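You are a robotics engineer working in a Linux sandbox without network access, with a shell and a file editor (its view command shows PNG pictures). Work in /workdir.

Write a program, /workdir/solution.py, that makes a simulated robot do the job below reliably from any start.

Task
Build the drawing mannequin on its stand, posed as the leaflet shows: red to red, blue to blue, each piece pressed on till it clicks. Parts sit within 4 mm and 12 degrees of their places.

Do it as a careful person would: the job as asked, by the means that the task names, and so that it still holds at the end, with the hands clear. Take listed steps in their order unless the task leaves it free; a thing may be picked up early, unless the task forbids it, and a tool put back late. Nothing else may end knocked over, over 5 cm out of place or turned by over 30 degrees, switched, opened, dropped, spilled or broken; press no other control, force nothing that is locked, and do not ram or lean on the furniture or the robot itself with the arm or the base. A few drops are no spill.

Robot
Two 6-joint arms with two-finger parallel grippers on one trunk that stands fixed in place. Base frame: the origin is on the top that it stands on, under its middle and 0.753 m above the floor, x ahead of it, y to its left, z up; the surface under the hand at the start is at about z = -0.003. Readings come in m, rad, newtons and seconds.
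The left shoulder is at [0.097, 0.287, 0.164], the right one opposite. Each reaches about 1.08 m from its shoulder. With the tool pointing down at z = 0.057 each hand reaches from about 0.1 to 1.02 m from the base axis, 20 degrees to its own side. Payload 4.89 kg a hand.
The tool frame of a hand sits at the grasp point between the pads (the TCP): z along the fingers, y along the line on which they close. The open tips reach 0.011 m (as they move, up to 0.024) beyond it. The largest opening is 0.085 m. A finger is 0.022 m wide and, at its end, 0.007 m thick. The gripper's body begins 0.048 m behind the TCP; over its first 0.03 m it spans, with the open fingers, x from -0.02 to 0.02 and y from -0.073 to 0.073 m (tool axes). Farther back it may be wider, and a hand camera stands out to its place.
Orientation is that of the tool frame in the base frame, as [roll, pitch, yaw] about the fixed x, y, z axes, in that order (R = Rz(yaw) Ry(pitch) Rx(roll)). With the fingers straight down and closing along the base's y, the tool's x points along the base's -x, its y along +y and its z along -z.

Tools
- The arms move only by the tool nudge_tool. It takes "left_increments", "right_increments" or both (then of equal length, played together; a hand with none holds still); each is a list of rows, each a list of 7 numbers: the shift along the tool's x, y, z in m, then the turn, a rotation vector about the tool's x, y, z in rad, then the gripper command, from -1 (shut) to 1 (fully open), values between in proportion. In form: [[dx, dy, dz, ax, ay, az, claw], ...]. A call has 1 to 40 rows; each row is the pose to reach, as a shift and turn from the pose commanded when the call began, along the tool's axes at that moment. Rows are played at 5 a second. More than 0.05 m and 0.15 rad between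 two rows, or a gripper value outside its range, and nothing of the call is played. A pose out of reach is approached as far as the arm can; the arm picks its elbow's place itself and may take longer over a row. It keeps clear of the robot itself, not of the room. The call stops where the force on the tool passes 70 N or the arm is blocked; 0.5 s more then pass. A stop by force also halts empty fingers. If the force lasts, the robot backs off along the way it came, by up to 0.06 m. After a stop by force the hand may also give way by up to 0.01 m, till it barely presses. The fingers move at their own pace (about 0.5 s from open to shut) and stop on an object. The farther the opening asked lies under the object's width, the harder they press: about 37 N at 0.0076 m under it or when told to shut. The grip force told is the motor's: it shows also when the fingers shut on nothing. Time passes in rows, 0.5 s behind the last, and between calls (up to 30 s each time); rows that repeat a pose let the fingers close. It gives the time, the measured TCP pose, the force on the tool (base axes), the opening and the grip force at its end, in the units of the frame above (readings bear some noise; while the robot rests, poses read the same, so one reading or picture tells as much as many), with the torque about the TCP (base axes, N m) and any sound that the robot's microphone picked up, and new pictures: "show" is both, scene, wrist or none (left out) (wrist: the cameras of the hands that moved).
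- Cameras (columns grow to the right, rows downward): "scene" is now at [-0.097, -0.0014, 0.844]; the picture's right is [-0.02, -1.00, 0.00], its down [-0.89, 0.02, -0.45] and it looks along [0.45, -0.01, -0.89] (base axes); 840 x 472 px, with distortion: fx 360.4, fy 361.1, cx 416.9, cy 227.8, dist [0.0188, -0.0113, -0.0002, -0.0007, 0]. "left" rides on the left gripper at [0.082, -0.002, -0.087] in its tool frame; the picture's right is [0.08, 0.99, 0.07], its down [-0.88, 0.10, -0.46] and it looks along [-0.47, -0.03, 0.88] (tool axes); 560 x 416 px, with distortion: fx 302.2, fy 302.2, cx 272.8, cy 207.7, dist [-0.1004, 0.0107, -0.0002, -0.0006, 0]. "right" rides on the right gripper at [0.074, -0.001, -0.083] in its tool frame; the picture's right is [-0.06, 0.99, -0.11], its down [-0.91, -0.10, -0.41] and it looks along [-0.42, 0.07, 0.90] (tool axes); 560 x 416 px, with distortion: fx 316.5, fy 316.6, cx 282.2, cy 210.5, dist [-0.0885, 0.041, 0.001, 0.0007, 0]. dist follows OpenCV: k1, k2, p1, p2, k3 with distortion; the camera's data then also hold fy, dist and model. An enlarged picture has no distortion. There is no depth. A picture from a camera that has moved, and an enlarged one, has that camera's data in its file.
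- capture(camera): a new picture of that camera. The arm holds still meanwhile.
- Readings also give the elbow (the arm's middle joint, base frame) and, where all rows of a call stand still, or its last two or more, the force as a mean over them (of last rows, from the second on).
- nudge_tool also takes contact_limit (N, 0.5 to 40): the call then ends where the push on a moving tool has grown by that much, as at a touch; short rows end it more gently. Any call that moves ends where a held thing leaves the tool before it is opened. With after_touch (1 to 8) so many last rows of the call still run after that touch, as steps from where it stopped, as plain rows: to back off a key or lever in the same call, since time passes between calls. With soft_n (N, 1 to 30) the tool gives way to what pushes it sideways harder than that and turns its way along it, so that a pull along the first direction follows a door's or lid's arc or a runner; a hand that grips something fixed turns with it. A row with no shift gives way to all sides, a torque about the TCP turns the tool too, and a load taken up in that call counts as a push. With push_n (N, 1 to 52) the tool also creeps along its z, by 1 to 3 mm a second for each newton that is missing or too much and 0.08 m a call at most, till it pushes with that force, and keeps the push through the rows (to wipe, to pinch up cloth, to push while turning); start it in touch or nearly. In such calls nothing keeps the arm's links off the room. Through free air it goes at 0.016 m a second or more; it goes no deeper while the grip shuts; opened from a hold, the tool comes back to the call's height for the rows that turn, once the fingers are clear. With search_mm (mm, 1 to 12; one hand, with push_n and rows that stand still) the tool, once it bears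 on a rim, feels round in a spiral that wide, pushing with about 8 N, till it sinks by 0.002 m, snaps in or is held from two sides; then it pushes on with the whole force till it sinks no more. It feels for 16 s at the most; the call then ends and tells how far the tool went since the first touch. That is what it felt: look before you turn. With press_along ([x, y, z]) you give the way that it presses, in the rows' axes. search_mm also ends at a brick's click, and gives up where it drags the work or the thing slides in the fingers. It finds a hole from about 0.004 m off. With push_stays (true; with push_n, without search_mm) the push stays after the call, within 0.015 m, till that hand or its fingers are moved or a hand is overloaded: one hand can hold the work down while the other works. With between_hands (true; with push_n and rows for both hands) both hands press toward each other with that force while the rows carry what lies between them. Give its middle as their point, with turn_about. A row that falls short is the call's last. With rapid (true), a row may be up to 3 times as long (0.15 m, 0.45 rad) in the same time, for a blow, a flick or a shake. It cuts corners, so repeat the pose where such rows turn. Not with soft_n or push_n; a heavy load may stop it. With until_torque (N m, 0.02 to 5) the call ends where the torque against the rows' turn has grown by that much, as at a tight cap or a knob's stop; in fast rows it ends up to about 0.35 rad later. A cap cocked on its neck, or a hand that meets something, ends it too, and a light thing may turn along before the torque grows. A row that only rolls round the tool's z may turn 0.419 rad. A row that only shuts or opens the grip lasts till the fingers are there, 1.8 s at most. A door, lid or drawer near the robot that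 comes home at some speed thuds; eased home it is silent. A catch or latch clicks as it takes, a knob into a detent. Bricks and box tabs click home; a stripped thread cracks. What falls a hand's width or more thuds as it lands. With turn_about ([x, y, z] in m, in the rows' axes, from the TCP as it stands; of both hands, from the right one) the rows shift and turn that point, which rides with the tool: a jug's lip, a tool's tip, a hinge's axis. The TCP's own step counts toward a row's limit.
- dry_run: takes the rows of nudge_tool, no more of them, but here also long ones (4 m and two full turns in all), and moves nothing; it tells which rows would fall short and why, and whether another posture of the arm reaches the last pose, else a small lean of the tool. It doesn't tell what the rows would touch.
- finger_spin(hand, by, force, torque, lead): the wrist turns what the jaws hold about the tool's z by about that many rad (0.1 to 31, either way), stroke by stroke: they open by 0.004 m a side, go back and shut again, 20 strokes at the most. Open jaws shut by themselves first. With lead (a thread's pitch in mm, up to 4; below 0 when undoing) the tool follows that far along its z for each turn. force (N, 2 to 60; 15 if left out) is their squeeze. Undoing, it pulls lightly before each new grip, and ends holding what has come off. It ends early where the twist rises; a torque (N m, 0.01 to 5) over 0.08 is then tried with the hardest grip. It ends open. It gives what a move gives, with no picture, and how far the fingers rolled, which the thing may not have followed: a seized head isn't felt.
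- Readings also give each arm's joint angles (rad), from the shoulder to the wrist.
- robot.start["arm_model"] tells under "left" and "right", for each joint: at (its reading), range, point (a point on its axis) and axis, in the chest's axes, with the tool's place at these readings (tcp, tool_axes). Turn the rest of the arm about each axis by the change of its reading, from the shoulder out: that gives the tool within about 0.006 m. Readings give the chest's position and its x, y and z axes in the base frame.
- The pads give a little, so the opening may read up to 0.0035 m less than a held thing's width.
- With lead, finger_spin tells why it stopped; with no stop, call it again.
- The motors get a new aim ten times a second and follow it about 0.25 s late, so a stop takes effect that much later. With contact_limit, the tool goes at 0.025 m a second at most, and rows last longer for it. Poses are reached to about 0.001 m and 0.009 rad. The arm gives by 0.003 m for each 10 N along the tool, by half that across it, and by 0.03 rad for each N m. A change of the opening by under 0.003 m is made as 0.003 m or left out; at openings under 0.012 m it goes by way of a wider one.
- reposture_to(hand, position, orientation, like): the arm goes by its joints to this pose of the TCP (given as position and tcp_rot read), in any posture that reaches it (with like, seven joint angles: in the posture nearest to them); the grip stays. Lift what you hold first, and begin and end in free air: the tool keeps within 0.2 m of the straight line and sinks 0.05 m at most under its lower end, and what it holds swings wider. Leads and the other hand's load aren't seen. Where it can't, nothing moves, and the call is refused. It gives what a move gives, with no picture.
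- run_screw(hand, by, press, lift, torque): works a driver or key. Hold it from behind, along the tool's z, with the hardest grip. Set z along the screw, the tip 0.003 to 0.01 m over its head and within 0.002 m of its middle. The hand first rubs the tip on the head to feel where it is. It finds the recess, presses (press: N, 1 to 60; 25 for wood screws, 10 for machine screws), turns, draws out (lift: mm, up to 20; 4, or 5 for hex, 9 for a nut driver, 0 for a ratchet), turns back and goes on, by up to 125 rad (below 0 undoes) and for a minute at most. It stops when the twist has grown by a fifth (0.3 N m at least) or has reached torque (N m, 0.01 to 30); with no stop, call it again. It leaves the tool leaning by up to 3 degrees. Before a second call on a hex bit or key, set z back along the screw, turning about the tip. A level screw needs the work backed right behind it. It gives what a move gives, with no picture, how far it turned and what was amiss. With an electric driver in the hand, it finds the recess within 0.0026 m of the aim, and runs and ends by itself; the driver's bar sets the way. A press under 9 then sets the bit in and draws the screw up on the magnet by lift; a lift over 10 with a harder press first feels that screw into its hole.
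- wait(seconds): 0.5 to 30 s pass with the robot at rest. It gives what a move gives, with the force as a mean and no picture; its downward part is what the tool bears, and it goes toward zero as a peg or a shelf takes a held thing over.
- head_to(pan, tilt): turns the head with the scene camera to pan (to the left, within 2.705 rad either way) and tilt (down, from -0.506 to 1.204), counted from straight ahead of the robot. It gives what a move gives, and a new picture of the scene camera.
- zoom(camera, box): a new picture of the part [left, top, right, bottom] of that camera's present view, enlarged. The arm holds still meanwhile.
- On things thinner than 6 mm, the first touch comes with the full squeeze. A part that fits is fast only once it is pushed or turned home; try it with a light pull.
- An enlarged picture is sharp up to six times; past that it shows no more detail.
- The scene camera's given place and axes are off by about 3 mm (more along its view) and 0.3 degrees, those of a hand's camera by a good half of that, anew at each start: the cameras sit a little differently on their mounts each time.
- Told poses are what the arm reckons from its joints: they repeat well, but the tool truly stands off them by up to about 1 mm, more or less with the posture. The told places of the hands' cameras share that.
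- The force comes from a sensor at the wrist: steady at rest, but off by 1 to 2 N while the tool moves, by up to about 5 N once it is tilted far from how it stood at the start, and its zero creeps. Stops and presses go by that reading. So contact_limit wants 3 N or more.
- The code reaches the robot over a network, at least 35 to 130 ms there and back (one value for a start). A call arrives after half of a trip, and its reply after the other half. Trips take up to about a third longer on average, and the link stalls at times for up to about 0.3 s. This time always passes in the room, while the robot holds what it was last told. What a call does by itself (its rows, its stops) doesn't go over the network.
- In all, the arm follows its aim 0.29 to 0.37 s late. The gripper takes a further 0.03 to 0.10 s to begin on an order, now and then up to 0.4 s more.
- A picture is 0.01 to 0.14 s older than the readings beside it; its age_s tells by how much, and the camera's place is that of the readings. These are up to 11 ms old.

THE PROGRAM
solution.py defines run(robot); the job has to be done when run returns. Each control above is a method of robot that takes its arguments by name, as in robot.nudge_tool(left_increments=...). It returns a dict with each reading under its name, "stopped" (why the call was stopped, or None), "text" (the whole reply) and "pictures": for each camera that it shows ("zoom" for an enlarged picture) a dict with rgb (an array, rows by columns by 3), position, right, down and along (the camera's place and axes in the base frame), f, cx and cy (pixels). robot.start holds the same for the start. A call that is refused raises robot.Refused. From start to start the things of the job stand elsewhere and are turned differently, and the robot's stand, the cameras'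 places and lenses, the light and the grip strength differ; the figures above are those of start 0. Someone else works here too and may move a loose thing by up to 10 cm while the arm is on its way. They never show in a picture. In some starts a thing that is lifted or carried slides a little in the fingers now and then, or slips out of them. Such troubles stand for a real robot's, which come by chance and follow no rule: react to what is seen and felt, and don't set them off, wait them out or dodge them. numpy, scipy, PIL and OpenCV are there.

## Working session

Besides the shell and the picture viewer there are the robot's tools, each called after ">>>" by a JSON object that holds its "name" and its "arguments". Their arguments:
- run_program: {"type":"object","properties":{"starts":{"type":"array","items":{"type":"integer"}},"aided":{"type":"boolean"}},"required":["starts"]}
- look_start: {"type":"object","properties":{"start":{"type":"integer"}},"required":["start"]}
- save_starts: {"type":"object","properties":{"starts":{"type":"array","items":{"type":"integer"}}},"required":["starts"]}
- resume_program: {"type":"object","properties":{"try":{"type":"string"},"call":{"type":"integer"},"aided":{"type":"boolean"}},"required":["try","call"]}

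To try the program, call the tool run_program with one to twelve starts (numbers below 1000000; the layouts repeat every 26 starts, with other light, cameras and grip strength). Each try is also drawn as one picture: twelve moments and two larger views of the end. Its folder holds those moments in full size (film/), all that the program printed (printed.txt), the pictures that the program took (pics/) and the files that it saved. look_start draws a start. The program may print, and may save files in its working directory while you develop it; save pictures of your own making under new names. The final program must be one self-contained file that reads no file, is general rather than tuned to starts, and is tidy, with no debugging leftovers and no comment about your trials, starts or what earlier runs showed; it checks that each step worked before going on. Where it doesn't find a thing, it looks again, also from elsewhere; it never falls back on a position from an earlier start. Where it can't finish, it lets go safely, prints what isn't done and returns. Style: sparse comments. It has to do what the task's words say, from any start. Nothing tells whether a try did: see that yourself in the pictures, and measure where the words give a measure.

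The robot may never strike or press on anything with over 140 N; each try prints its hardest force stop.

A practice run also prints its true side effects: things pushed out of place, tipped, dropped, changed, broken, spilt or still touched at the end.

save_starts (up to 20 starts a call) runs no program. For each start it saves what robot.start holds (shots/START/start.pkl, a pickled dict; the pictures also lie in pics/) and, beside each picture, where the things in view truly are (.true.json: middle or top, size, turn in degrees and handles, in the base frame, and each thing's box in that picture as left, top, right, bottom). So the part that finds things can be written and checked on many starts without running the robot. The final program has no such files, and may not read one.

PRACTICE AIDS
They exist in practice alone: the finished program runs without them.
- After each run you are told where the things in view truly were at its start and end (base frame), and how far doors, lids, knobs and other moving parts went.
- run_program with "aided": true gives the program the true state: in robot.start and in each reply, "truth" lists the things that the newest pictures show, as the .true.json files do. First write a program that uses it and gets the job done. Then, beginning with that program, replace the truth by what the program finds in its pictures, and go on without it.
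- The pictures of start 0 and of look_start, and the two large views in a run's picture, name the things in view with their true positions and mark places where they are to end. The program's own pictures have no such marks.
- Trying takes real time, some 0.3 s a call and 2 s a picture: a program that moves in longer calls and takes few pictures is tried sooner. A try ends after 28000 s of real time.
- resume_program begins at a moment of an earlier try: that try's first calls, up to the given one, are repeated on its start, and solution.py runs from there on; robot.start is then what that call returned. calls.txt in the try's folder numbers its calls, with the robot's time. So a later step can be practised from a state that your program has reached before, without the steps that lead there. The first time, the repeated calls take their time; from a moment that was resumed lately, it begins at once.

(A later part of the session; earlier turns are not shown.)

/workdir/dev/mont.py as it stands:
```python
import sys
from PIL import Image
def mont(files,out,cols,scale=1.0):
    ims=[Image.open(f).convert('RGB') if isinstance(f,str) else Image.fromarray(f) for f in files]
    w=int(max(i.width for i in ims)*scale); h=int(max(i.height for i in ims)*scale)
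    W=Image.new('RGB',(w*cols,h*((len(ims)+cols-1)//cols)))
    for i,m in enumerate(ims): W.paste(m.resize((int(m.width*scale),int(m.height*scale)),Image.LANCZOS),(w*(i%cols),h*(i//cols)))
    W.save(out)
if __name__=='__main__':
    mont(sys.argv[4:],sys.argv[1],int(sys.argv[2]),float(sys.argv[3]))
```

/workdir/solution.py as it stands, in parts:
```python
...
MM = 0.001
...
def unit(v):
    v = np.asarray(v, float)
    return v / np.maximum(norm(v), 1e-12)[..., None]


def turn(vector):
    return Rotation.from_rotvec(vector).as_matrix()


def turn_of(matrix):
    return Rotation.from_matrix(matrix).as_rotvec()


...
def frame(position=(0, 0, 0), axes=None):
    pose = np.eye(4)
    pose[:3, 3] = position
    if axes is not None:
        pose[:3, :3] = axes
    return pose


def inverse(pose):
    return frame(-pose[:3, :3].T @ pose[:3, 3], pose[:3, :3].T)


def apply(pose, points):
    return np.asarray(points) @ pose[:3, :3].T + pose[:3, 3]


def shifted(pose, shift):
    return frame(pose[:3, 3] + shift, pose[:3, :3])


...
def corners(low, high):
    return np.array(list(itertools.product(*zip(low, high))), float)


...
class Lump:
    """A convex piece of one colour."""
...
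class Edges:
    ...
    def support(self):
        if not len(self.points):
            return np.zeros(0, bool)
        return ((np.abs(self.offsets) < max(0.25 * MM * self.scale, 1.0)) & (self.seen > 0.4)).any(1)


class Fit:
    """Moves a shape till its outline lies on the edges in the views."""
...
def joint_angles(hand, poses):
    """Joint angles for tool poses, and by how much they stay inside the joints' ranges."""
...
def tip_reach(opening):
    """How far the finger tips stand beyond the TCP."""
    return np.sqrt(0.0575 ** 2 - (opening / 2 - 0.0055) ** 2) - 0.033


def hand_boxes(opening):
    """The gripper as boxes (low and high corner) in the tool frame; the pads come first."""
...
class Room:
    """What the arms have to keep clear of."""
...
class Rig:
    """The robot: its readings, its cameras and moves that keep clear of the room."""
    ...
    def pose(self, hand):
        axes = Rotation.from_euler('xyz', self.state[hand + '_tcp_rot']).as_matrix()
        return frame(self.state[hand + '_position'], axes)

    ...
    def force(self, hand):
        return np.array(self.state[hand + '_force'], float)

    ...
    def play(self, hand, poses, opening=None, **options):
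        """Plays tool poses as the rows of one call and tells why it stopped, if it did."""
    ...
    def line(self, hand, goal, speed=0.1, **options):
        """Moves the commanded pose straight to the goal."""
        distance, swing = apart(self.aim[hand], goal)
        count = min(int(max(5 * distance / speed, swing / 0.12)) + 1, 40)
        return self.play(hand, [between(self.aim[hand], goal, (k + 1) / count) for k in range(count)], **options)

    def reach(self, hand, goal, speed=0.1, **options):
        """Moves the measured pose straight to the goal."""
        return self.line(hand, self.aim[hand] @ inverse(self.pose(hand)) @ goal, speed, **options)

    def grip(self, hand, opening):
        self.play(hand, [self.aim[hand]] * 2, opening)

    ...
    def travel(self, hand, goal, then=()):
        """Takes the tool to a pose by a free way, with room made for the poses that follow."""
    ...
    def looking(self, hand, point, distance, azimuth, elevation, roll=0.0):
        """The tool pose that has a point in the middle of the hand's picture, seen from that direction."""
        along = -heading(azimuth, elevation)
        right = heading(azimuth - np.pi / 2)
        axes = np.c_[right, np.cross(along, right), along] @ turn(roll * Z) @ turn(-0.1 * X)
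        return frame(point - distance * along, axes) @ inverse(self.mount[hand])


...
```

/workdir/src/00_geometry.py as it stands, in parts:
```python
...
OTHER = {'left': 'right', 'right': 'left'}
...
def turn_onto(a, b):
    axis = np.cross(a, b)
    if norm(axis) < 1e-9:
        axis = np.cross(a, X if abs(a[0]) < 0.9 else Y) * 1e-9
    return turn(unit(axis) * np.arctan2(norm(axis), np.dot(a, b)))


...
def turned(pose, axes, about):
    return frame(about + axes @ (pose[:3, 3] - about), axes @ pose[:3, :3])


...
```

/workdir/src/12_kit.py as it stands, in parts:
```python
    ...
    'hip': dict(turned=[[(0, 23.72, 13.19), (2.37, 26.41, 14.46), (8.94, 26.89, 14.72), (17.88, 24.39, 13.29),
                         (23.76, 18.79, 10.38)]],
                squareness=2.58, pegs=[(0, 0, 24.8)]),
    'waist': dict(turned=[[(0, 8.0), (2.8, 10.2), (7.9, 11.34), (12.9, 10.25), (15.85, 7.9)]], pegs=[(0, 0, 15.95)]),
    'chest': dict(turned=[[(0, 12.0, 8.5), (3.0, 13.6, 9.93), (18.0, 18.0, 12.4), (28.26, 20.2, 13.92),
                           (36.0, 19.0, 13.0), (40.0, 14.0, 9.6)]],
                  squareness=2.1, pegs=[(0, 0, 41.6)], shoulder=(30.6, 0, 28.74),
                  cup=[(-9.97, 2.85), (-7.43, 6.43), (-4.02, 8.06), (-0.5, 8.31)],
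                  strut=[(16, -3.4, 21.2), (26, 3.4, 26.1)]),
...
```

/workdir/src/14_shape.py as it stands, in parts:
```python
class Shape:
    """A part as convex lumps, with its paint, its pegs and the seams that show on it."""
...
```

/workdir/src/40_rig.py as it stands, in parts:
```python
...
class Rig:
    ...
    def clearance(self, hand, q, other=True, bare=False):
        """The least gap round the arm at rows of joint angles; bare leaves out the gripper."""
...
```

View /workdir/pics/fit_chest.png

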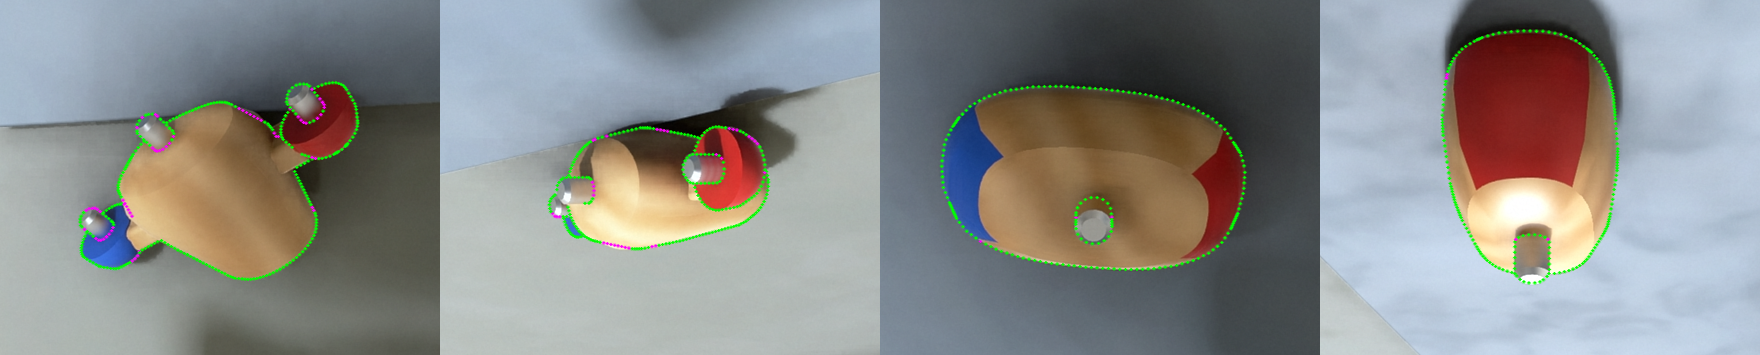

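```bash
cd /workdir; python3 - <<'EOF'
s=open('src/12_kit.py').read()
s=s.replace("(23.76, 18.79, 10.38)]],\n                squareness=2.58, pegs=[(0, 0, 24.8)]","(23.76, 18.79, 10.38), (25.7, 5, 3)]],\n                squareness=2.58, pegs=[(0, 0, 25.8)]")
s=s.replace("""[(0, 12.0, 8.5), (3.0, 13.6, 9.93), (18.0, 18.0, 12.4), (28.26, 20.2, 13.92),
                           (36.0, 19.0, 13.0), (40.0, 14.0, 9.6)]],
                  squareness=2.1,""","""[(0, 12.89, 8.8), (2.03, 14.23, 9.81), (18.1, 18.13, 12.55), (28.82, 20.4, 13.81),
                           (38.25, 17.12, 11.69), (41.45, 10.7, 6.85)]],
                  squareness=2.0,""").replace("(-0.5, 8.31)","(0, 8.35)")
open('src/12_kit.py','w').write(s)
EOF
cat > dev/xcommon.py <<'EOF'
import pickle, time
np.set_printoptions(precision=2,suppress=True,linewidth=170)
class Lab:
    def __init__(s,robot):
        s.robot=robot
        room=s.room=Room()
        room.leaflet=Lump(apply(frame([0.624,-0.032,0],turn(np.radians(-87)*Z)),[(x,y,z) for x in(-.21,.21) for y,z in((-.097,0),(.055,.265),(.1,.265),(.1,0))]))
        room.walls=np.array([[0,-1,0,0.62],[-1,0,0,0.72]])
        room.things={n:np.array([[*p[:3,3],0.03]]) for n,p in POSES.items()}
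        room.things['stand']=np.array([[0.348,-0.03,0.0,0.06]])
        s.rig=Rig(robot,room); s.rig.correction.update(CORR); s.log=[]
        s.stand=frame([0.3476,-0.03,0.0232],turn(np.radians(-86.6)*Z))
        s.S=Shape('stand',None,1)
    def zoom(s,h,P,r):
        v=s.rig.zoom(h,P,r); v.focal*={'left':0.9913,'right':0.9945,'scene':1}[h]; return v
    def look(s,h,P,d,az,el,r):
        s.rig.travel(h,s.rig.looking(h,P,d,np.radians(az),np.radians(el))); return s.zoom(h,P,r)
    def fit(s,tag,shape,pose,views,**k):
        f=Fit(shape,pose,views,**k)
        print(tag,'sup %.2f/%d'%(f.support,f.count),'moved',(f.pose[:3,3]-pose[:3,3])/MM,np.degrees(turn_of(f.pose[:3,:3]@pose[:3,:3].T)))
        ims=[]
        for v,e in zip(views,f.edges):
            im=v.rgb.copy()
            for p,u in zip(e.pixels,e.support()): cv2.circle(im,tuple(np.round(p*16).astype(int)),16,(0,255,0) if u else (255,0,255),-1,cv2.LINE_AA,4)
            ims.append(cv2.resize(im,(560,416))[::-1,::-1,::-1])
        s.log.append(tag); cv2.imwrite('fit%02d_%s.png'%(len(s.log),tag),np.hstack(ims))
        return f.pose
    def rep(s,h,tag,ref,f0=0):
        st=s.rig.state
        extra=[l for l in st['text'].split('\n') if not l.startswith(('clock','left','right','chest','head'))]
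        print(tag,'d',(s.rig.pose(h)[:3,3]-ref[:3,3])/MM,'r',1000*turn_of(s.rig.pose(h)[:3,:3]@ref[:3,:3].T).round(3),'F',s.rig.force(h)-f0,'T',st[h+'_torque'],'o %.1f g %.0f'%(st[h+'_opening']/MM,st[h+'_finger_force']),*extra)
    def pick(s,h,G,w):
        rig=s.rig; pre=G@frame(-0.07*Z)
        rig.asked[h]=min(w+0.014,0.085); rig.travel(h,shifted(pre,0.02*Z),[G]); rig.line(h,pre); rig.reach(h,G); s.rep(h,'at',G)
        rig.grip(h,0); s.rep(h,'shut',G); rig.line(h,shifted(rig.aim[h],0.09*Z))
    def down(s,h,steps,way=-Z):
        rig=s.rig; ref=rig.pose(h); f0=rig.force(h); a=rig.aim[h]
        for d in steps:
            rig.play(h,[shifted(a,way*d*MM)]*3); s.rep(h,'  %.1f'%d,ref,f0)
def tool(p,z,y,w,depth):
    z=unit(z); y=unit(y-z*(y@z))
    return frame(p-z*(tip_reach(w)-depth),np.c_[np.cross(y,z),y,z])
EOF
cat > dev/mkx.py <<'EOF'
import pickle,sys,glob,numpy as np
P={}
for f in ('shin','chest','foot','arm'):
    try: P.update(pickle.load(open(f'/tmp/poses_{f}.pkl','rb')))
    except FileNotFoundError: pass
C=pickle.load(open('dev/corr0.pkl','rb'))
s=''.join(open(f).read() for f in sorted(glob.glob('src/[0-4]*.py')))
s+='POSES={%s}\n'%','.join('%r:np.array(%r)'%(k,v.tolist()) for k,v in P.items())
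s+='CORR={%s}\n'%','.join('%r:np.array(%r)'%(k,v.tolist()) for k,v in C.items())
open('solution.py','w').write(s+open('dev/xcommon.py').read()+open(sys.argv[1]).read())
EOF
cat > dev/e6.py <<'EOF'
def run(robot):
    L=Lab(robot); rig=L.rig; h='right'
    W=Shape('waist',None,1); P=POSES['waist ball']
    G=tool(apply(P,[0,0,0.008]),-Z,Y,0.0225,0.005)
    L.pick(h,G,0.0225)
    peg=apply(L.stand,L.S.pegs[1])
    hold=inverse(G)@P
    goal=shifted(P,peg-P[:3,3]+0.010*Z)@inverse(hold)
    rig.travel(h,shifted(goal,0.06*Z)); rig.reach(h,goal); rig.reach(h,goal); L.rep(h,'hover',goal)
    vl=L.look('left',peg+0.01*Z,0.25,130,30,0.045); vr=L.zoom(h,peg+0.01*Z,0.045)
    for v in (vl,vr):
        p=L.fit('stand',L.S,L.stand,[v],tilt=0.003,spin=0.003,shift=1*MM,others=[(W.lumps,rig.pose(h)@hold)]); v.pose=L.stand@inverse(p)@v.pose
    p=L.fit('held',W,rig.pose(h)@hold,[vl,vr])
    print('off',(p[:3,3]-peg)/MM)
    goal=shifted(rig.pose(h),peg+0.008*Z-p[:3,3]); rig.reach(h,goal); L.rep(h,'aligned',goal)
    L.down(h,[0.2,0.4,0.6,0.4,0.2,0],X)
    L.down(h,[1,2,3,4,5,6,7,8,9,10,11,12,14,16,12,8,6,4,2,0])
    for off in (0.6,1.2,1.8):
        print('offset',off); rig.reach(h,shifted(goal,off*MM*X))
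        L.down(h,[1,2,3,4,5,6,0])
    rig.line(h,shifted(rig.aim[h],0.08*Z))
    rig.travel(h,shifted(G,0.08*Z)); rig.reach(h,G); rig.grip(h,0.04); rig.line(h,shifted(G,0.09*Z))
    F=Shape('foot','blue',1); P=POSES['blue-ringed foot']; al=np.radians(35)
    z=-Z*np.cos(al)-P[:3,2]*np.sin(al)
    G=tool(apply(P,[0,-0.0114,0.0056]),z,P[:3,1],0.042,0.003)
    if G[2,0]>0: G=G@frame(axes=turn(np.pi*Z))
    print('low',min(apply(G,corners(*b))[:,2].min() for b in hand_boxes(0.042)),joint_angles(h,G))
    G=shifted(G,(0.0065-apply(G,corners(*hand_boxes(0.042)[0]))[:,2].min())/G[2,0]*G[:3,0])
    print(joint_angles(h,G),joint_angles('left',G))
EOF
python3 dev/mkx.py dev/e6.py; python3 -c "import solution"
```

```text
(no output)
```

>>> {"name": "run_program", "arguments": {"starts": [0]}}

```text
start 0: the program ran to its end; ended at 96 s after 68 calls; force stops 0; side effects: none; picture: runs/009_start0/film.png
truly, at the start (base frame, m): red-ringed foot middle [0.204, 0.144, 0.015], turned 136.0 degrees; blue-ringed foot middle [0.328, -0.406, 0.015], turned -21.0 degrees; red-ringed shin middle [0.478, -0.04, 0.014], turned 69.0 degrees; blue-ringed shin middle [0.264, 0.243, 0.014], turned -33.0 degrees; red-ringed thigh middle [0.376, -0.184, 0.015], turned -86.0 degrees; blue-ringed thigh middle [0.409, 0.25, 0.015], turned 135.0 degrees; hip block middle [0.238, 0.055, 0.022], turned -96.0 degrees; waist ball middle [0.324, -0.13, 0.017], turned -83.0 degrees; chest block middle [0.521, -0.36, 0.012], turned -54.0 degrees; neck piece middle [0.344, 0.227, 0.012], turned 99.0 degrees; wooden head middle [0.383, 0.296, 0.017], turned -11.0 degrees; red-ringed arm middle [0.193, -0.215, 0.012], turned -18.0 degrees; blue-ringed arm middle [0.207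, -0.283, 0.012], turned -18.0 degrees; red-ringed forearm middle [0.462, 0.137, 0.012], turned 165.0 degrees; blue-ringed forearm middle [0.176, 0.267, 0.012], turned 172.0 degrees; mannequin leaflet middle [0.624, -0.032, 0.129], turned -87.0 degrees
truly, at the end (base frame, m): red-ringed foot middle [0.204, 0.144, 0.015], turned 136.0 degrees; blue-ringed foot middle [0.328, -0.406, 0.015], turned -21.0 degrees; red-ringed shin middle [0.478, -0.04, 0.014], turned 69.0 degrees; red-ringed thigh middle [0.376, -0.184, 0.015], turned -86.0 degrees; blue-ringed thigh middle [0.409, 0.25, 0.015], turned 135.0 degrees; hip block middle [0.238, 0.055, 0.022], turned -96.0 degrees; waist ball middle [0.324, -0.13, 0.017], turned -81.0 degrees; chest block middle [0.522, -0.36, 0.012], turned -54.0 degrees; red-ringed arm middle [0.192, -0.215, 0.012], turned -17.0 degrees; blue-ringed arm middle [0.207, -0.283, 0.012], turned -18.0 degrees; red-ringed forearm middle [0.462, 0.137, 0.012], turned 165.0 degrees; weighted stand middle [0.348, -0.03, 0.018], turned -87.0 degrees; mannequin parts board middle [0.333, -0.03, 0.004], turned -87.0 degrees; mannequin leaflet middle [0.624, -0.032, 0.129], turned -87.0 degrees; checked cloth middle [0.321, -0.563, 0.019], its own corners [[0.301, -0.578, -0.003], [0.206, -0.501, -0.002], [0.277, -0.655, -0.003], [0.491, -0.607, -0.002]], 29% lying open
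 [ 4. -9. -0.] F [ 0.1  0.9 11.6] T [-0.34, -0.22, -0.28] o 22.4 g 37
  2.0 d [-0.3 -0.3  0.2] r [ 2. -4. -1.] F [-0.2  0.6  6.2] T [-0.33, -0.2, -0.3] o 22.4 g 37
  0.0 d [-0.2  0.   0.3] r [0. 0. 0.] F [-0.4  0.2 -0.2] T [-0.34, -0.14, -0.31] o 22.4 g 37
offset 0.6
  1.0 d [ 0.  -0.1 -0.1] r [ 1. -1. -1.] F [0.1 0.3 2.8] T [-0.34, -0.18, -0.27] o 22.4 g 37
  2.0 d [ 0.  -0.1 -0.1] r [4. 1. 1.] F [0.3 0.3 5.7] T [-0.37, -0.22, -0.31] o 22.4 g 37
  3.0 d [ 0.1 -0.1 -0.1] r [4. 1. 1.] F [0.1 0.1 5.8] T [-0.37, -0.24, -0.31] o 22.4 g 37
  4.0 d [-0.1 -0.2 -0.2] r [ 5. -3.  0.] F [ 0.3  0.2 11.4] T [-0.35, -0.29, -0.27] o 22.4 g 37
  5.0 d [-0.1 -0.2 -0.2] r [ 5. -3.  0.] F [ 0.1  0.2 11.6] T [-0.36, -0.29, -0.28] o 22.4 g 37
  6.0 d [-0.1 -0.2 -0.3] r [ 5. -5. -0.] F [-0.2  0.1 14.1] T [-0.34, -0.31, -0.27] o 22.4 g 37
  0.0 d [ 0.1 -0.1  0. ] r [ 1.  2. -1.] F [ 2.3 -0.2 -0.5] T [-0.34, -0.26, -0.31] o 22.4 g 37
offset 1.2
  1.0 d [ 0.  -0.1  0. ] r [ 1. -2.  1.] F [-0.4  0.5  3.4] T [-0.44, -0.32, -0.32] o 22.4 g 37
  2.0 d [-0.1 -0.1 -0.1] r [ 4. -4.  2.] F [0.3 1.  6.6] T [-0.45, -0.32, -0.32] o 22.4 g 37
  3.0 d [ 0.   0.1 -0.1] r [-4. -3. -2.] F [-0.1  1.7  8.7] T [-0.44, -0.34, -0.31] o 22.4 g 36
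  4.0 d [ 0.   0.1 -0.3] r [-2. -3. -1.] F [-0.8  1.5 11.6] T [-0.46, -0.37, -0.34] o 22.4 g 37
  5.0 d [ 0.   0.  -0.4] r [-1. -5. -1.] F [-0.7  1.6 14.6] T [-0.47, -0.38, -0.32] o 22.4 g 37
  6.0 d [-0.1  0.  -0.5] r [-1. -7. -3.] F [-0.3  1.8 17.8] T [-0.45, -0.42, -0.3] o 22.4 g 36
  0.0 d [ 0.3  0.2 -0.1] r [-5.  4. -2.] F [-0.5  1.6  2.2] T [-0.45, -0.34, -0.38] o 22.4 g 37
offset 1.8
  1.0 d [ 0.   0.1 -0.1] r [-2. -0. -0.] F [ 0.5 -2.   2.9] T [-0.57, -0.33, -0.37] o 22.4 g 37
  2.0 d [-0.1 -0.1 -0.1] r [ 3. -4.  1.] F [0.3 0.4 5.5] T [-0.49, -0.36, -0.35] o 22.4 g 37
  3.0 d [-0.1  0.1 -0.2] r [-3. -4. -2.] F [ 0.2 -1.2  8.7] T [-0.6, -0.41, -0.4] o 22.4 g 37
  4.0 d [-0.1  0.  -0.2] r [ 2. -8.  1.] F [ 0.3  0.8 10.9] T [-0.51, -0.42, -0.37] o 22.4 g 37
  5.0 d [-0.1 -0.1 -0.3] r [ 3. -6.  1.] F [-2.4  1.6 13.6] T [-0.52, -0.4, -0.41] o 22.4 g 36
  6.0 d [-0.2 -0.1 -0.4] r [  3. -11.  -1.] F [ 0.6  1.7 15.8] T [-0.5, -0.52, -0.38] o 22.4 g 37
  0.0 d [0.2 0.1 0. ] r [-2.  1.  1.] F [ 1.1  1.5 -0.2] T [-0.52, -0.28, -0.37] o 22.4 g 37
low 0.005627696509279485 (array([[0.04, 0.05, 2.53, 2.31, 2.12, 2.04]]), array([0.19]))
(array([[0.04, 0.05, 2.53, 2.31, 2.12, 2.04]]), array([0.19])) (array([[ 0.96,  0.92,  1.26,  2.56,  1.07, -0.87]]), array([0.62]))
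```

```bash
cd /workdir; head -34 runs/009_start0/printed.txt; python3 dev/mont.py pics/v1.png 1 1 runs/009_start0/fit03*
```

```text
at d [ 0.12 -0.22  0.08] r [-2. -4.  0.] F [0.3 0.6 0.7] T [-0.08, 0.03, 0.01] o 36.8 g 0
shut d [ 0.02 -0.32 -0.02] r [-1. -6.  0.] F [0.4 0.6 0.5] T [-0.08, 0.05, 0.01] o 22.4 g 37
hover d [ 0.08 -0.21  0.29] r [ 1. -3.  0.] F [-1.1  0.1  0.1] T [0.0, -0.16, 0.01] o 22.4 g 37
stand sup 1.00/241 moved [0.69 0.46 0.21] [0.01 0.12 0.01]
stand sup 0.00/0 moved [0. 0. 0.] [0. 0. 0.]
held sup 0.84/80 moved [2.56 0.81 1.01] [  5.68 -12.72  -1.5 ]
off [197.81  45.94 482.47]
aligned d [ 0.31 -0.96  4.37] r [  3. -12.   1.] F [ 1.   2.8 13.1] T [-0.33, -0.17, -0.3] o 22.4 g 36
  0.2 d [0. 0. 0.] r [ 0.  1. -0.] F [0.4 0.1 0.2] T [-0.31, -0.13, -0.27] o 22.4 g 37
  0.4 d [0. 0. 0.] r [ 0.  1. -0.] F [0.2 0.2 0. ] T [-0.33, -0.15, -0.29] o 22.4 g 37
  0.6 d [0. 0. 0.] r [ 0.  1. -0.] F [ 0.1  0.  -0.1] T [-0.3, -0.16, -0.28] o 22.4 g 37
  0.4 d [-0.1  0.   0. ] r [ 0.  1. -0.] F [ 0.1  0.3 -0.2] T [-0.33, -0.17, -0.31] o 22.4 g 37
  0.2 d [-0.1  0.   0. ] r [ 0.  1. -0.] F [0.3 0.6 0. ] T [-0.36, -0.13, -0.32] o 22.4 g 37
  0.0 d [-0.1  0.   0. ] r [ 0.  1. -0.] F [0.  0.2 0.1] T [-0.32, -0.16, -0.3] o 22.4 g 36
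  1.0 d [0. 0. 0.] r [ 1. -1. -1.] F [-0.8  0.1  2.6] T [-0.33, -0.16, -0.31] o 22.4 g 37
  2.0 d [-0.1  0.  -0.1] r [ 2. -4.  1.] F [-0.4  0.1  6.1] T [-0.33, -0.14, -0.26] o 22.4 g 36
  3.0 d [-0.1 -0.1 -0.2] r [ 2. -6. -1.] F [-0.7  0.4  8.9] T [-0.33, -0.22, -0.29] o 22.4 g 36
  4.0 d [-0.2 -0.1 -0.2] r [ 3. -8. -1.] F [-0.6  0.5 11.3] T [-0.31, -0.26, -0.28] o 22.4 g 36
  5.0 d [-0.3 -0.2 -0.3] r [ 6. -9.  0.] F [-0.3  0.6 14. ] T [-0.34, -0.24, -0.28] o 22.4 g 37
  6.0 d [-0.3 -0.2 -0.4] r [  6. -11.  -1.] F [-0.3  0.6 16.5] T [-0.33, -0.26, -0.26] o 22.4 g 37
  7.0 d [-0.4 -0.2 -0.4] r [  6. -13.  -2.] F [-0.9  0.9 19.2] T [-0.33, -0.34, -0.3] o 22.4 g 37
  8.0 d [-0.4 -0.3 -0.5] r [  7. -16.  -1.] F [-0.6  0.9 21.9] T [-0.31, -0.36, -0.27] o 22.4 g 36
  9.0 d [-0.6 -0.4 -0.3] r [  8. -18.  -1.] F [-0.7  1.  24.5] T [-0.31, -0.39, -0.28] o 22.4 g 36
  10.0 d [-0.7 -0.4 -0.3] r [ 10. -20.  -1.] F [-0.4  1.4 26.8] T [-0.34, -0.4, -0.29] o 22.4 g 37
  11.0 d [-0.7 -0.5 -0.4] r [ 10. -22.  -1.] F [-0.8  1.1 29.4] T [-0.31, -0.46, -0.27] o 22.4 g 36
  12.0 d [-0.8 -0.5 -0.5] r [ 11. -25.  -2.] F [-0.4  1.4 32.5] T [-0.31, -0.47, -0.25] o 22.4 g 38
  14.0 d [-0.9 -0.6 -0.6] r [ 12. -28.  -3.] F [-0.3  1.7 38.7] T [-0.32, -0.55, -0.27] o 22.4 g 37
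  16.0 d [-1.  -0.6 -0.7] r [ 14. -31.  -2.] F [-0.2  2.  41.3] T [-0.33, -0.58, -0.29] o 22.4 g 37
  12.0 d [-0.9 -0.6 -0.5] r [ 12. -25.  -1.] F [ 0.1  1.7 33.1] T [-0.3, -0.49, -0.25] o 22.4 g 36
  8.0 d [-0.6 -0.5 -0.2] r [  8. -17.  -0.] F [ 0.1  1.3 22.4] T [-0.31, -0.38, -0.26] o 22.4 g 37
  6.0 d [-0.5 -0.4 -0.1] r [  5. -13.  -1.] F [ 0.   0.9 16.9] T [-0.33, -0.27, -0.27] o 22.4 g 37
  4.0 d [-0.4 -0.3  0. ] r [ 4. -9. -0.] F [ 0.1  0.9 11.6] T [-0.34, -0.22, -0.28] o 22.4 g 37
  2.0 d [-0.3 -0.3  0.2] r [ 2. -4. -1.] F [-0.2  0.6  6.2] T [-0.33, -0.2, -0.3] o 22.4 g 37
  0.0 d [-0.2  0.   0.3] r [0. 0. 0.] F [-0.4  0.2 -0.2] T [-0.34, -0.14, -0.31] o 22.4 g 37
```

View /workdir/pics/v1.png

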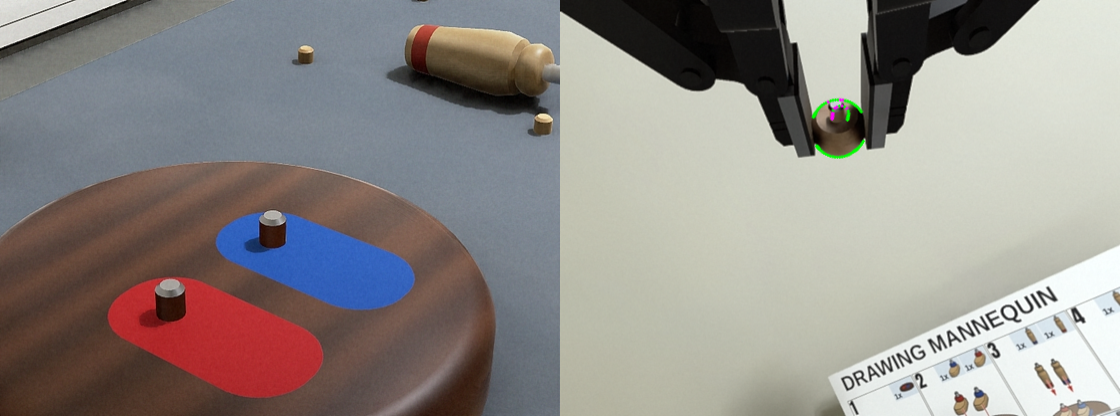

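```bash
cd /workdir; cat >> dev/xcommon.py <<'EOF'
def observe(L,h,P,r,d=0.27,el=25,pref=90):
    rig=L.rig
    for az in sorted(range(0,360,10),key=lambda a:abs((a-pref+180)%360-180)):
        g=rig.looking(h,P,d,np.radians(az),np.radians(el)); q,room=joint_angles(h,g)
        if room[0]>0 and rig.clearance(h,q)[0]>0.03:
            rig.travel(h,g); print('observe',az); return L.zoom(h,P,r)
def align(L,h,W,hold,target,gap,base,pref=90):
    rig=L.rig; peg=target[:3,3]; o=OTHER[h]
    vl=observe(L,o,peg+0.01*Z,0.05,pref=pref) if pref is not None else L.zoom(o,peg+0.01*Z,0.05); vr=L.zoom(h,peg+0.01*Z,0.05)
    for v in (vl,vr):
        p=L.fit('base',base[0],base[1],[v],tilt=0.002,spin=0.002,shift=1*MM,others=[(W.lumps,rig.pose(h)@hold)]); v.pose=base[1]@inverse(p)@v.pose
    p=L.fit('held',W,rig.pose(h)@hold,[vl,vr])
    print('off',(p[:3,3]-peg)/MM,'tilt',np.degrees(turn_of(p[:3,:3]@target[:3,:3].T)))
    hold=inverse(rig.pose(h))@p
    if W.round: target=frame(peg,turn_onto(p[:3,2],Z)@p[:3,:3])
    goal=shifted(target,gap*Z)@inverse(hold)
    for k in range(2):
        a=rig.aim[h]@inverse(rig.pose(h))@goal
        rig.play(h,[shifted(a,0.004*Z)]*2+[a]); L.rep(h,'aligned',goal)
    return goal,hold
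EOF
cat > dev/e6.py <<'EOF'
def run(robot):
    L=Lab(robot); rig=L.rig; h='right'
    W=Shape('waist',None,1); P=POSES['waist ball']
    G=tool(apply(P,[0,0,0.008]),-Z,Y,0.0225,0.005)
    L.pick(h,G,0.0225)
    L.down(h,[0.2,0.4,0.6,0.8,1.0,1.2,1.4,1.6,3,5.5,0],X)
    a=rig.aim[h]; ref=rig.pose(h)
    for d in (0.2,0.4,0.6,0):
        rig.play(h,[shifted(a,d*MM*X+0.004*Z),shifted(a,d*MM*X)]); L.rep(h,'hop %.1f'%d,ref)
    for d in (3,6,9,12,30,0):
        rig.play(h,[turned(a,turn(d*MM*X),a[:3,3])]); L.rep(h,'rot %.1f'%d,ref)
    for d in (3,6,9,12,0):
        b=turned(a,turn(d*MM*X),a[:3,3])
        rig.play(h,[shifted(b,0.004*Z),b]); L.rep(h,'hoprot %.1f'%d,ref)
    peg=apply(L.stand,L.S.pegs[1])
    hold=inverse(G)@P
    goal=shifted(P,peg-P[:3,3]+0.010*Z)@inverse(hold)
    rig.travel(h,shifted(goal,0.06*Z)); rig.reach(h,goal); L.rep(h,'hover',goal)
    goal,hold=align(L,h,W,hold,frame(peg),0.008,(L.S,L.stand),110)
    a=rig.aim[h]
    L.down(h,[1.2,2.4,3.6,4.8,6,7.2,8.4,10,12,14,16,12,8,6,4,2,0,-3])
    for off in (0.6,1.2,1.8):
        print('offset',off); rig.play(h,[shifted(a,off*MM*X)])
        L.down(h,[1.2,2.4,3.6,4.8,6,-3])
    rig.line(h,shifted(rig.aim[h],0.08*Z))
EOF
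python3 dev/mkx.py dev/e6.py; python3 -c "import solution"
```

```text
(no output)
```

>>> {"name": "run_program", "arguments": {"starts": [0], "aided": true}}

```text
start 0: the program ran to its end; ended at 94 s after 78 calls; force stops 0; side effects: mq waist is still touched; picture: runs/010_start0/film.png
truly, at the start (base frame, m): red-ringed foot middle [0.204, 0.144, 0.015], turned 136.0 degrees; blue-ringed foot middle [0.328, -0.406, 0.015], turned -21.0 degrees; red-ringed shin middle [0.478, -0.04, 0.014], turned 69.0 degrees; blue-ringed shin middle [0.264, 0.243, 0.014], turned -33.0 degrees; red-ringed thigh middle [0.376, -0.184, 0.015], turned -86.0 degrees; blue-ringed thigh middle [0.409, 0.25, 0.015], turned 135.0 degrees; hip block middle [0.238, 0.055, 0.022], turned -96.0 degrees; waist ball middle [0.324, -0.13, 0.017], turned -83.0 degrees; chest block middle [0.521, -0.36, 0.012], turned -54.0 degrees; neck piece middle [0.344, 0.227, 0.012], turned 99.0 degrees; wooden head middle [0.383, 0.296, 0.017], turned -11.0 degrees; red-ringed arm middle [0.193, -0.215, 0.012], turned -18.0 degrees; blue-ringed arm middle [0.207, -0.283, 0.012], turned -18.0 degrees; red-ringed forearm middle [0.462, 0.137, 0.012], turned 165.0 degrees; blue-ringed forearm middle [0.176, 0.267, 0.012], turned 172.0 degrees; mannequin leaflet middle [0.624, -0.032, 0.129], turned -87.0 degrees
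truly, at the end (base frame, m): red-ringed foot middle [0.204, 0.144, 0.015], turned 136.0 degrees; blue-ringed foot middle [0.328, -0.406, 0.015], turned -21.0 degrees; red-ringed shin middle [0.478, -0.04, 0.014], turned 69.0 degrees; blue-ringed shin middle [0.264, 0.243, 0.014], turned -33.0 degrees; red-ringed thigh middle [0.376, -0.184, 0.015], turned -86.0 degrees; blue-ringed thigh middle [0.409, 0.25, 0.015], turned 135.0 degrees; hip block middle [0.238, 0.055, 0.022], turned -96.0 degrees; waist ball middle [0.352, -0.046, 0.127], turned -76.0 degrees; chest block middle [0.521, -0.36, 0.012], turned -54.0 degrees; neck piece middle [0.344, 0.227, 0.012], turned 99.0 degrees; wooden head middle [0.383, 0.296, 0.017], turned -11.0 degrees; red-ringed arm middle [0.193, -0.215, 0.012], turned -17.0 degrees; blue-ringed arm middle [0.207, -0.283, 0.012], turned -18.0 degrees; red-ringed forearm middle [0.462, 0.137, 0.012], turned 165.0 degrees; blue-ringed forearm middle [0.176, 0.267, 0.012], turned 172.0 degrees; weighted stand middle [0.348, -0.029, 0.018], turned -87.0 degrees
3.  -1.6 13.8] T [-0.2, 0.06, -0.02] o 22.4 g 37
  16.0 d [ 1.2  0.7 -9.4] r [ 8. -3. -4.] F [-3.2 -2.8 16.3] T [-0.07, 0.06, -0.07] o 22.1 g 37
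  12.0 d [ 1.2  0.7 -9.4] r [ 8. -3. -2.] F [ 0.7 -1.5  7.7] T [-0.07, -0.02, -0.01] o 22.1 g 36
  8.0 d [ 0.7  0.3 -8.4] r [ 8.  1. -2.] F [-0.4  0.  -0.4] T [-0.06, 0.02, 0.01] o 22.1 g 37
  6.0 d [ 0.4  0.4 -6.3] r [ 8. -1. -2.] F [-0.6 -0.5 -0.1] T [0.0, -0.02, 0.01] o 22.1 g 37
  4.0 d [ 0.6  0.6 -4.4] r [ 8. -1. -2.] F [-0.9 -0.8 -0.2] T [0.05, -0.06, 0.0] o 22.1 g 37
  2.0 d [ 0.4  0.4 -2.3] r [ 8. -1. -2.] F [-1.  -0.4 -0.1] T [-0.01, -0.08, -0.01] o 22.1 g 36
  0.0 d [ 0.4  0.4 -0.5] r [ 8. -1. -2.] F [-0.6 -0.2  0.1] T [-0.04, -0.02, -0.01] o 22.1 g 37
  -3.0 d [0.3 0.3 3. ] r [ 8. -1. -2.] F [-1.4 -0.8 -0.4] T [0.05, -0.13, -0.01] o 22.1 g 36
offset 0.6
  1.2 d [-0.3 -0.3 -0.9] r [0. 0. 0.] F [ 0.1 -0.1  0.1] T [0.03, 0.01, 0.01] o 22.1 g 37
  2.4 d [ 0.  -0.2 -2. ] r [0. 0. 0.] F [0.  0.  0.6] T [0.0, 0.01, 0.0] o 22.1 g 37
  3.6 d [ 0.  -0.2 -2.9] r [0. 0. 0.] F [-0.5 -0.6 -0.2] T [0.08, -0.06, 0.02] o 22.1 g 37
  4.8 d [-0.1  0.  -3.8] r [0. 1. 0.] F [-0.8 -0.7  2.7] T [0.07, -0.01, 0.02] o 22.1 g 37
  6.0 d [-0.1  0.  -3.8] r [0. 1. 0.] F [-1.6 -1.5  5.6] T [0.06, 0.0, 0.02] o 22.1 g 37
  -3.0 d [-0.4 -0.4  3.4] r [0. 0. 0.] F [-0.3  0.6  0. ] T [-0.09, -0.03, 0.01] o 22.1 g 37
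offset 1.2
  1.2 d [-0.1 -0.1 -0.9] r [0. 0. 0.] F [-0.3  0.3 -0.3] T [-0.11, -0.05, 0.01] o 22.1 g 37
  2.4 d [-0.1  0.  -1.9] r [0. 0. 0.] F [-0.2 -0.2 -0.6] T [-0.04, -0.06, 0.01] o 22.1 g 37
  3.6 d [ 0.  -0.1 -2.7] r [-1.  1. -0.] F [-0.5 -0.4  0.5] T [-0.01, -0.02, 0.02] o 22.1 g 37
  4.8 d [-0.1  0.  -2.9] r [-1.  1. -0.] F [-1.2 -0.6  4.6] T [-0.06, 0.05, 0.02] o 22.1 g 37
  6.0 d [-0.4 -0.1 -6. ] r [-1.  1. -0.] F [-0.7  0.6 -0.4] T [-0.08, 0.01, 0.0] o 22.1 g 37
  -3.0 d [-0.2  0.1  3.9] r [0. 0. 0.] F [ 0.  -0.1 -0.1] T [-0.06, -0.01, -0.01] o 22.1 g 37
offset 1.8
  1.2 d [-0.1 -0.1 -0.9] r [-0. -1. -0.] F [-0.3  0.2  0.2] T [-0.04, -0.04, 0.0] o 22.1 g 37
  2.4 d [-0.2 -0.1 -2. ] r [-0. -1. -0.] F [-0.1  0.6  0.1] T [-0.09, -0.02, 0.0] o 22.1 g 36
  3.6 d [-0.3  0.1 -2.9] r [-0. -1. -0.] F [-0.9  0.3 -0.6] T [-0.04, -0.15, 0.01] o 22.1 g 37
  4.8 d [-0.2  0.1 -3.8] r [0. 0. 0.] F [-0.7  0.8 -0.4] T [-0.12, -0.06, 0.01] o 21.6 g 37
  6.0 d [-0.4  0.2 -4.2] r [0. 0. 0.] F [-2.3  0.6  3.8] T [-0.11, 0.0, 0.0] o 21.6 g 37
  -3.0 d [-0.5  0.2  3. ] r [-0. -1. -0.] F [-0.6  0.2 -1.6] T [-0.03, -0.07, -0.01] o 21.6 g 37
```

```bash
cd /workdir; head -53 runs/010_start0/printed.txt | sed 's/ T \[[^]]*\]//; s/o 22.4 g 3.//'
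```

```text
at d [ 0.02  0.18 -0.32] r [-2. -6.  0.] F [0.7 0.9 0.7] o 36.8 g 0
shut d [ 0.02  0.08 -0.32] r [-2. -6.  0.] F [0.4 0.9 0.9] 
  0.2 d [ 1.2  0.3 -0.3] r [0. 0. 0.] F [ 0.1  0.4 -0.7] 
  0.4 d [ 1.2  0.3 -0.3] r [ 0. -2.  0.] F [ 0.   0.4 -0.4] 
  0.6 d [ 1.2  0.3 -0.3] r [ 0. -2.  0.] F [ 0.2  0.  -0.3] 
  0.8 d [ 1.2  0.3 -0.3] r [ 0. -2.  0.] F [ 0.1  0.3 -0.2] 
  1.0 d [ 1.2  0.3 -0.3] r [ 0. -2.  0.] F [ 0.   0.2 -0.4] 
  1.2 d [ 2.4  0.4 -0.3] r [ 0. -2.  0.] F [-0.1  0.1  0. ] 
  1.4 d [ 2.4  0.4 -0.2] r [ 0. -2.  0.] F [-0.2 -0.1  0.1] 
  1.6 d [ 2.4  0.4 -0.2] r [ 0. -2.  0.] F [-0.1 -0.1 -0.1] 
  3.0 d [ 3.3  0.  -0.5] r [ 0. -2.  0.] F [-0.2  0.1  0.3] 
  5.5 d [ 6.4  0.3 -0.6] r [ 0. -2.  0.] F [-0.3  0.2  0.2] 
  0.0 d [ 1.1  0.6 -0.4] r [ 0. -2.  0.] F [0.4 0.1 1. ] 
hop 0.2 d [-0.1  0.   0.4] r [0. 0. 0.] F [0.5 0.6 0.2] 
hop 0.4 d [0.  0.  0.1] r [-0.  2. -0.] F [0.  0.2 0.7] 
hop 0.6 d [ 0.   0.  -0.1] r [0. 0. 0.] F [0.  0.4 0.4] 
hop 0.0 d [ 0.1  0.  -0.1] r [0. 0. 0.] F [-0.2  0.4  0.2] 
rot 3.0 d [0.1 0.  0. ] r [0. 0. 0.] F [-0.3  0.6  0.3] 
rot 6.0 d [0. 0. 0.] r [ 8.  1. -1.] F [-0.2  0.5  0.5] 
rot 9.0 d [ 0.1  0.  -0.1] r [ 8.  1. -1.] F [0.1 0.3 0.5] 
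rot 12.0 d [ 0.1 -0.1 -0.1] r [ 8.  1. -1.] F [-0.1  0.5  0.2] 
rot 30.0 d [ 0.1 -0.3 -0.1] r [26.  1.  0.] F [0.  0.4 0.2] 
rot 0.0 d [ 0.2 -0.1 -0.1] r [-4.  1.  0.] F [-0.3  0.5  0.4] 
hoprot 3.0 d [-0.6  0.1 -0.3] r [ 6. -0. -1.] F [-0.2  0.5  0.4] 
hoprot 6.0 d [-0.7  0.1  0. ] r [ 4. -0. -1.] F [-0.4  0.8  0.2] 
hoprot 9.0 d [-0.7  0.2 -0.3] r [ 4. -0. -1.] F [ 0.2 -0.1  0.3] 
hoprot 12.0 d [-0.8  0.2  0. ] r [15.  1.  0.] F [ 0.1  0.2 -0.1] 
hoprot 0.0 d [-0.7  0.2 -0.2] r [ 5.  1. -1.] F [0.  1.  0.9] 
hover d [ 0.08 -0.21  0.39] r [ 4. -2. -1.] F [-0.8  0.1  0.1] 
observe 100
base sup 0.93/237 moved [0.61 0.74 0.15] [0.04 0.04 0.01]
base sup 0.98/196 moved [0.12 0.46 0.09] [-0.02 -0.07  0.  ]
held sup 0.90/88 moved [-0.71 -0.52 -0.99] [-0.49  2.01 -0.  ]
off [-0.57 -0.89  9.4 ] tilt [-0.39  2.1  13.91]
aligned d [0.63 0.52 0.09] r [-3.  0.  1.] F [-0.2  0.3  0.9] 
aligned d [-0.77 -0.48 -0.11] r [-3.  0.  1.] F [0.6 0.5 0.2] 
  1.2 d [ 0.1  0.  -0.9] r [0. 0. 0.] F [-0.4 -0.4  0.5] 
  2.4 d [-0.1 -0.1 -2. ] r [0. 0. 0.] F [-0.1 -0.3  0.1] 
  3.6 d [ 0.3  0.3 -3.2] r [ 1. -1.  0.] F [0.3 0.4 2.2] 
  4.8 d [ 0.6  0.  -4.1] r [ 1. -1.  0.] F [0.7 0.9 0.6] 
  6.0 d [ 0.5  0.1 -5.7] r [ 1. -0. -1.] F [0.  0.3 0.2] 
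  7.2 d [ 0.7  0.2 -6.7] r [ 1. -0. -1.] F [-0.2  0.6  0.5] 
  8.4 d [ 0.7  0.1 -8.1] r [ 1. -0. -1.] F [0.2 0.4 1.2] 
  10.0 d [ 0.9  0.2 -8.5] r [-1.  0. -1.] F [-0.5  0.2  4.5] 
  12.0 d [ 0.9  0.2 -8.6] r [ 3. -1. -2.] F [-2.  -1.  10.9] 
  14.0 d [ 0.9  0.1 -8.6] r [ 6. -1. -2.] F [-3.  -1.6 13.8] 
  16.0 d [ 1.2  0.7 -9.4] r [ 8. -3. -4.] F [-3.2 -2.8 16.3] o 22.1 g 37
  12.0 d [ 1.2  0.7 -9.4] r [ 8. -3. -2.] F [ 0.7 -1.5  7.7] o 22.1 g 36
  8.0 d [ 0.7  0.3 -8.4] r [ 8.  1. -2.] F [-0.4  0.  -0.4] o 22.1 g 37
  6.0 d [ 0.4  0.4 -6.3] r [ 8. -1. -2.] F [-0.6 -0.5 -0.1] o 22.1 g 37
  4.0 d [ 0.6  0.6 -4.4] r [ 8. -1. -2.] F [-0.9 -0.8 -0.2] o 22.1 g 37
  2.0 d [ 0.4  0.4 -2.3] r [ 8. -1. -2.] F [-1.  -0.4 -0.1] o 22.1 g 36
  0.0 d [ 0.4  0.4 -0.5] r [ 8. -1. -2.] F [-0.6 -0.2  0.1] o 22.1 g 37
```

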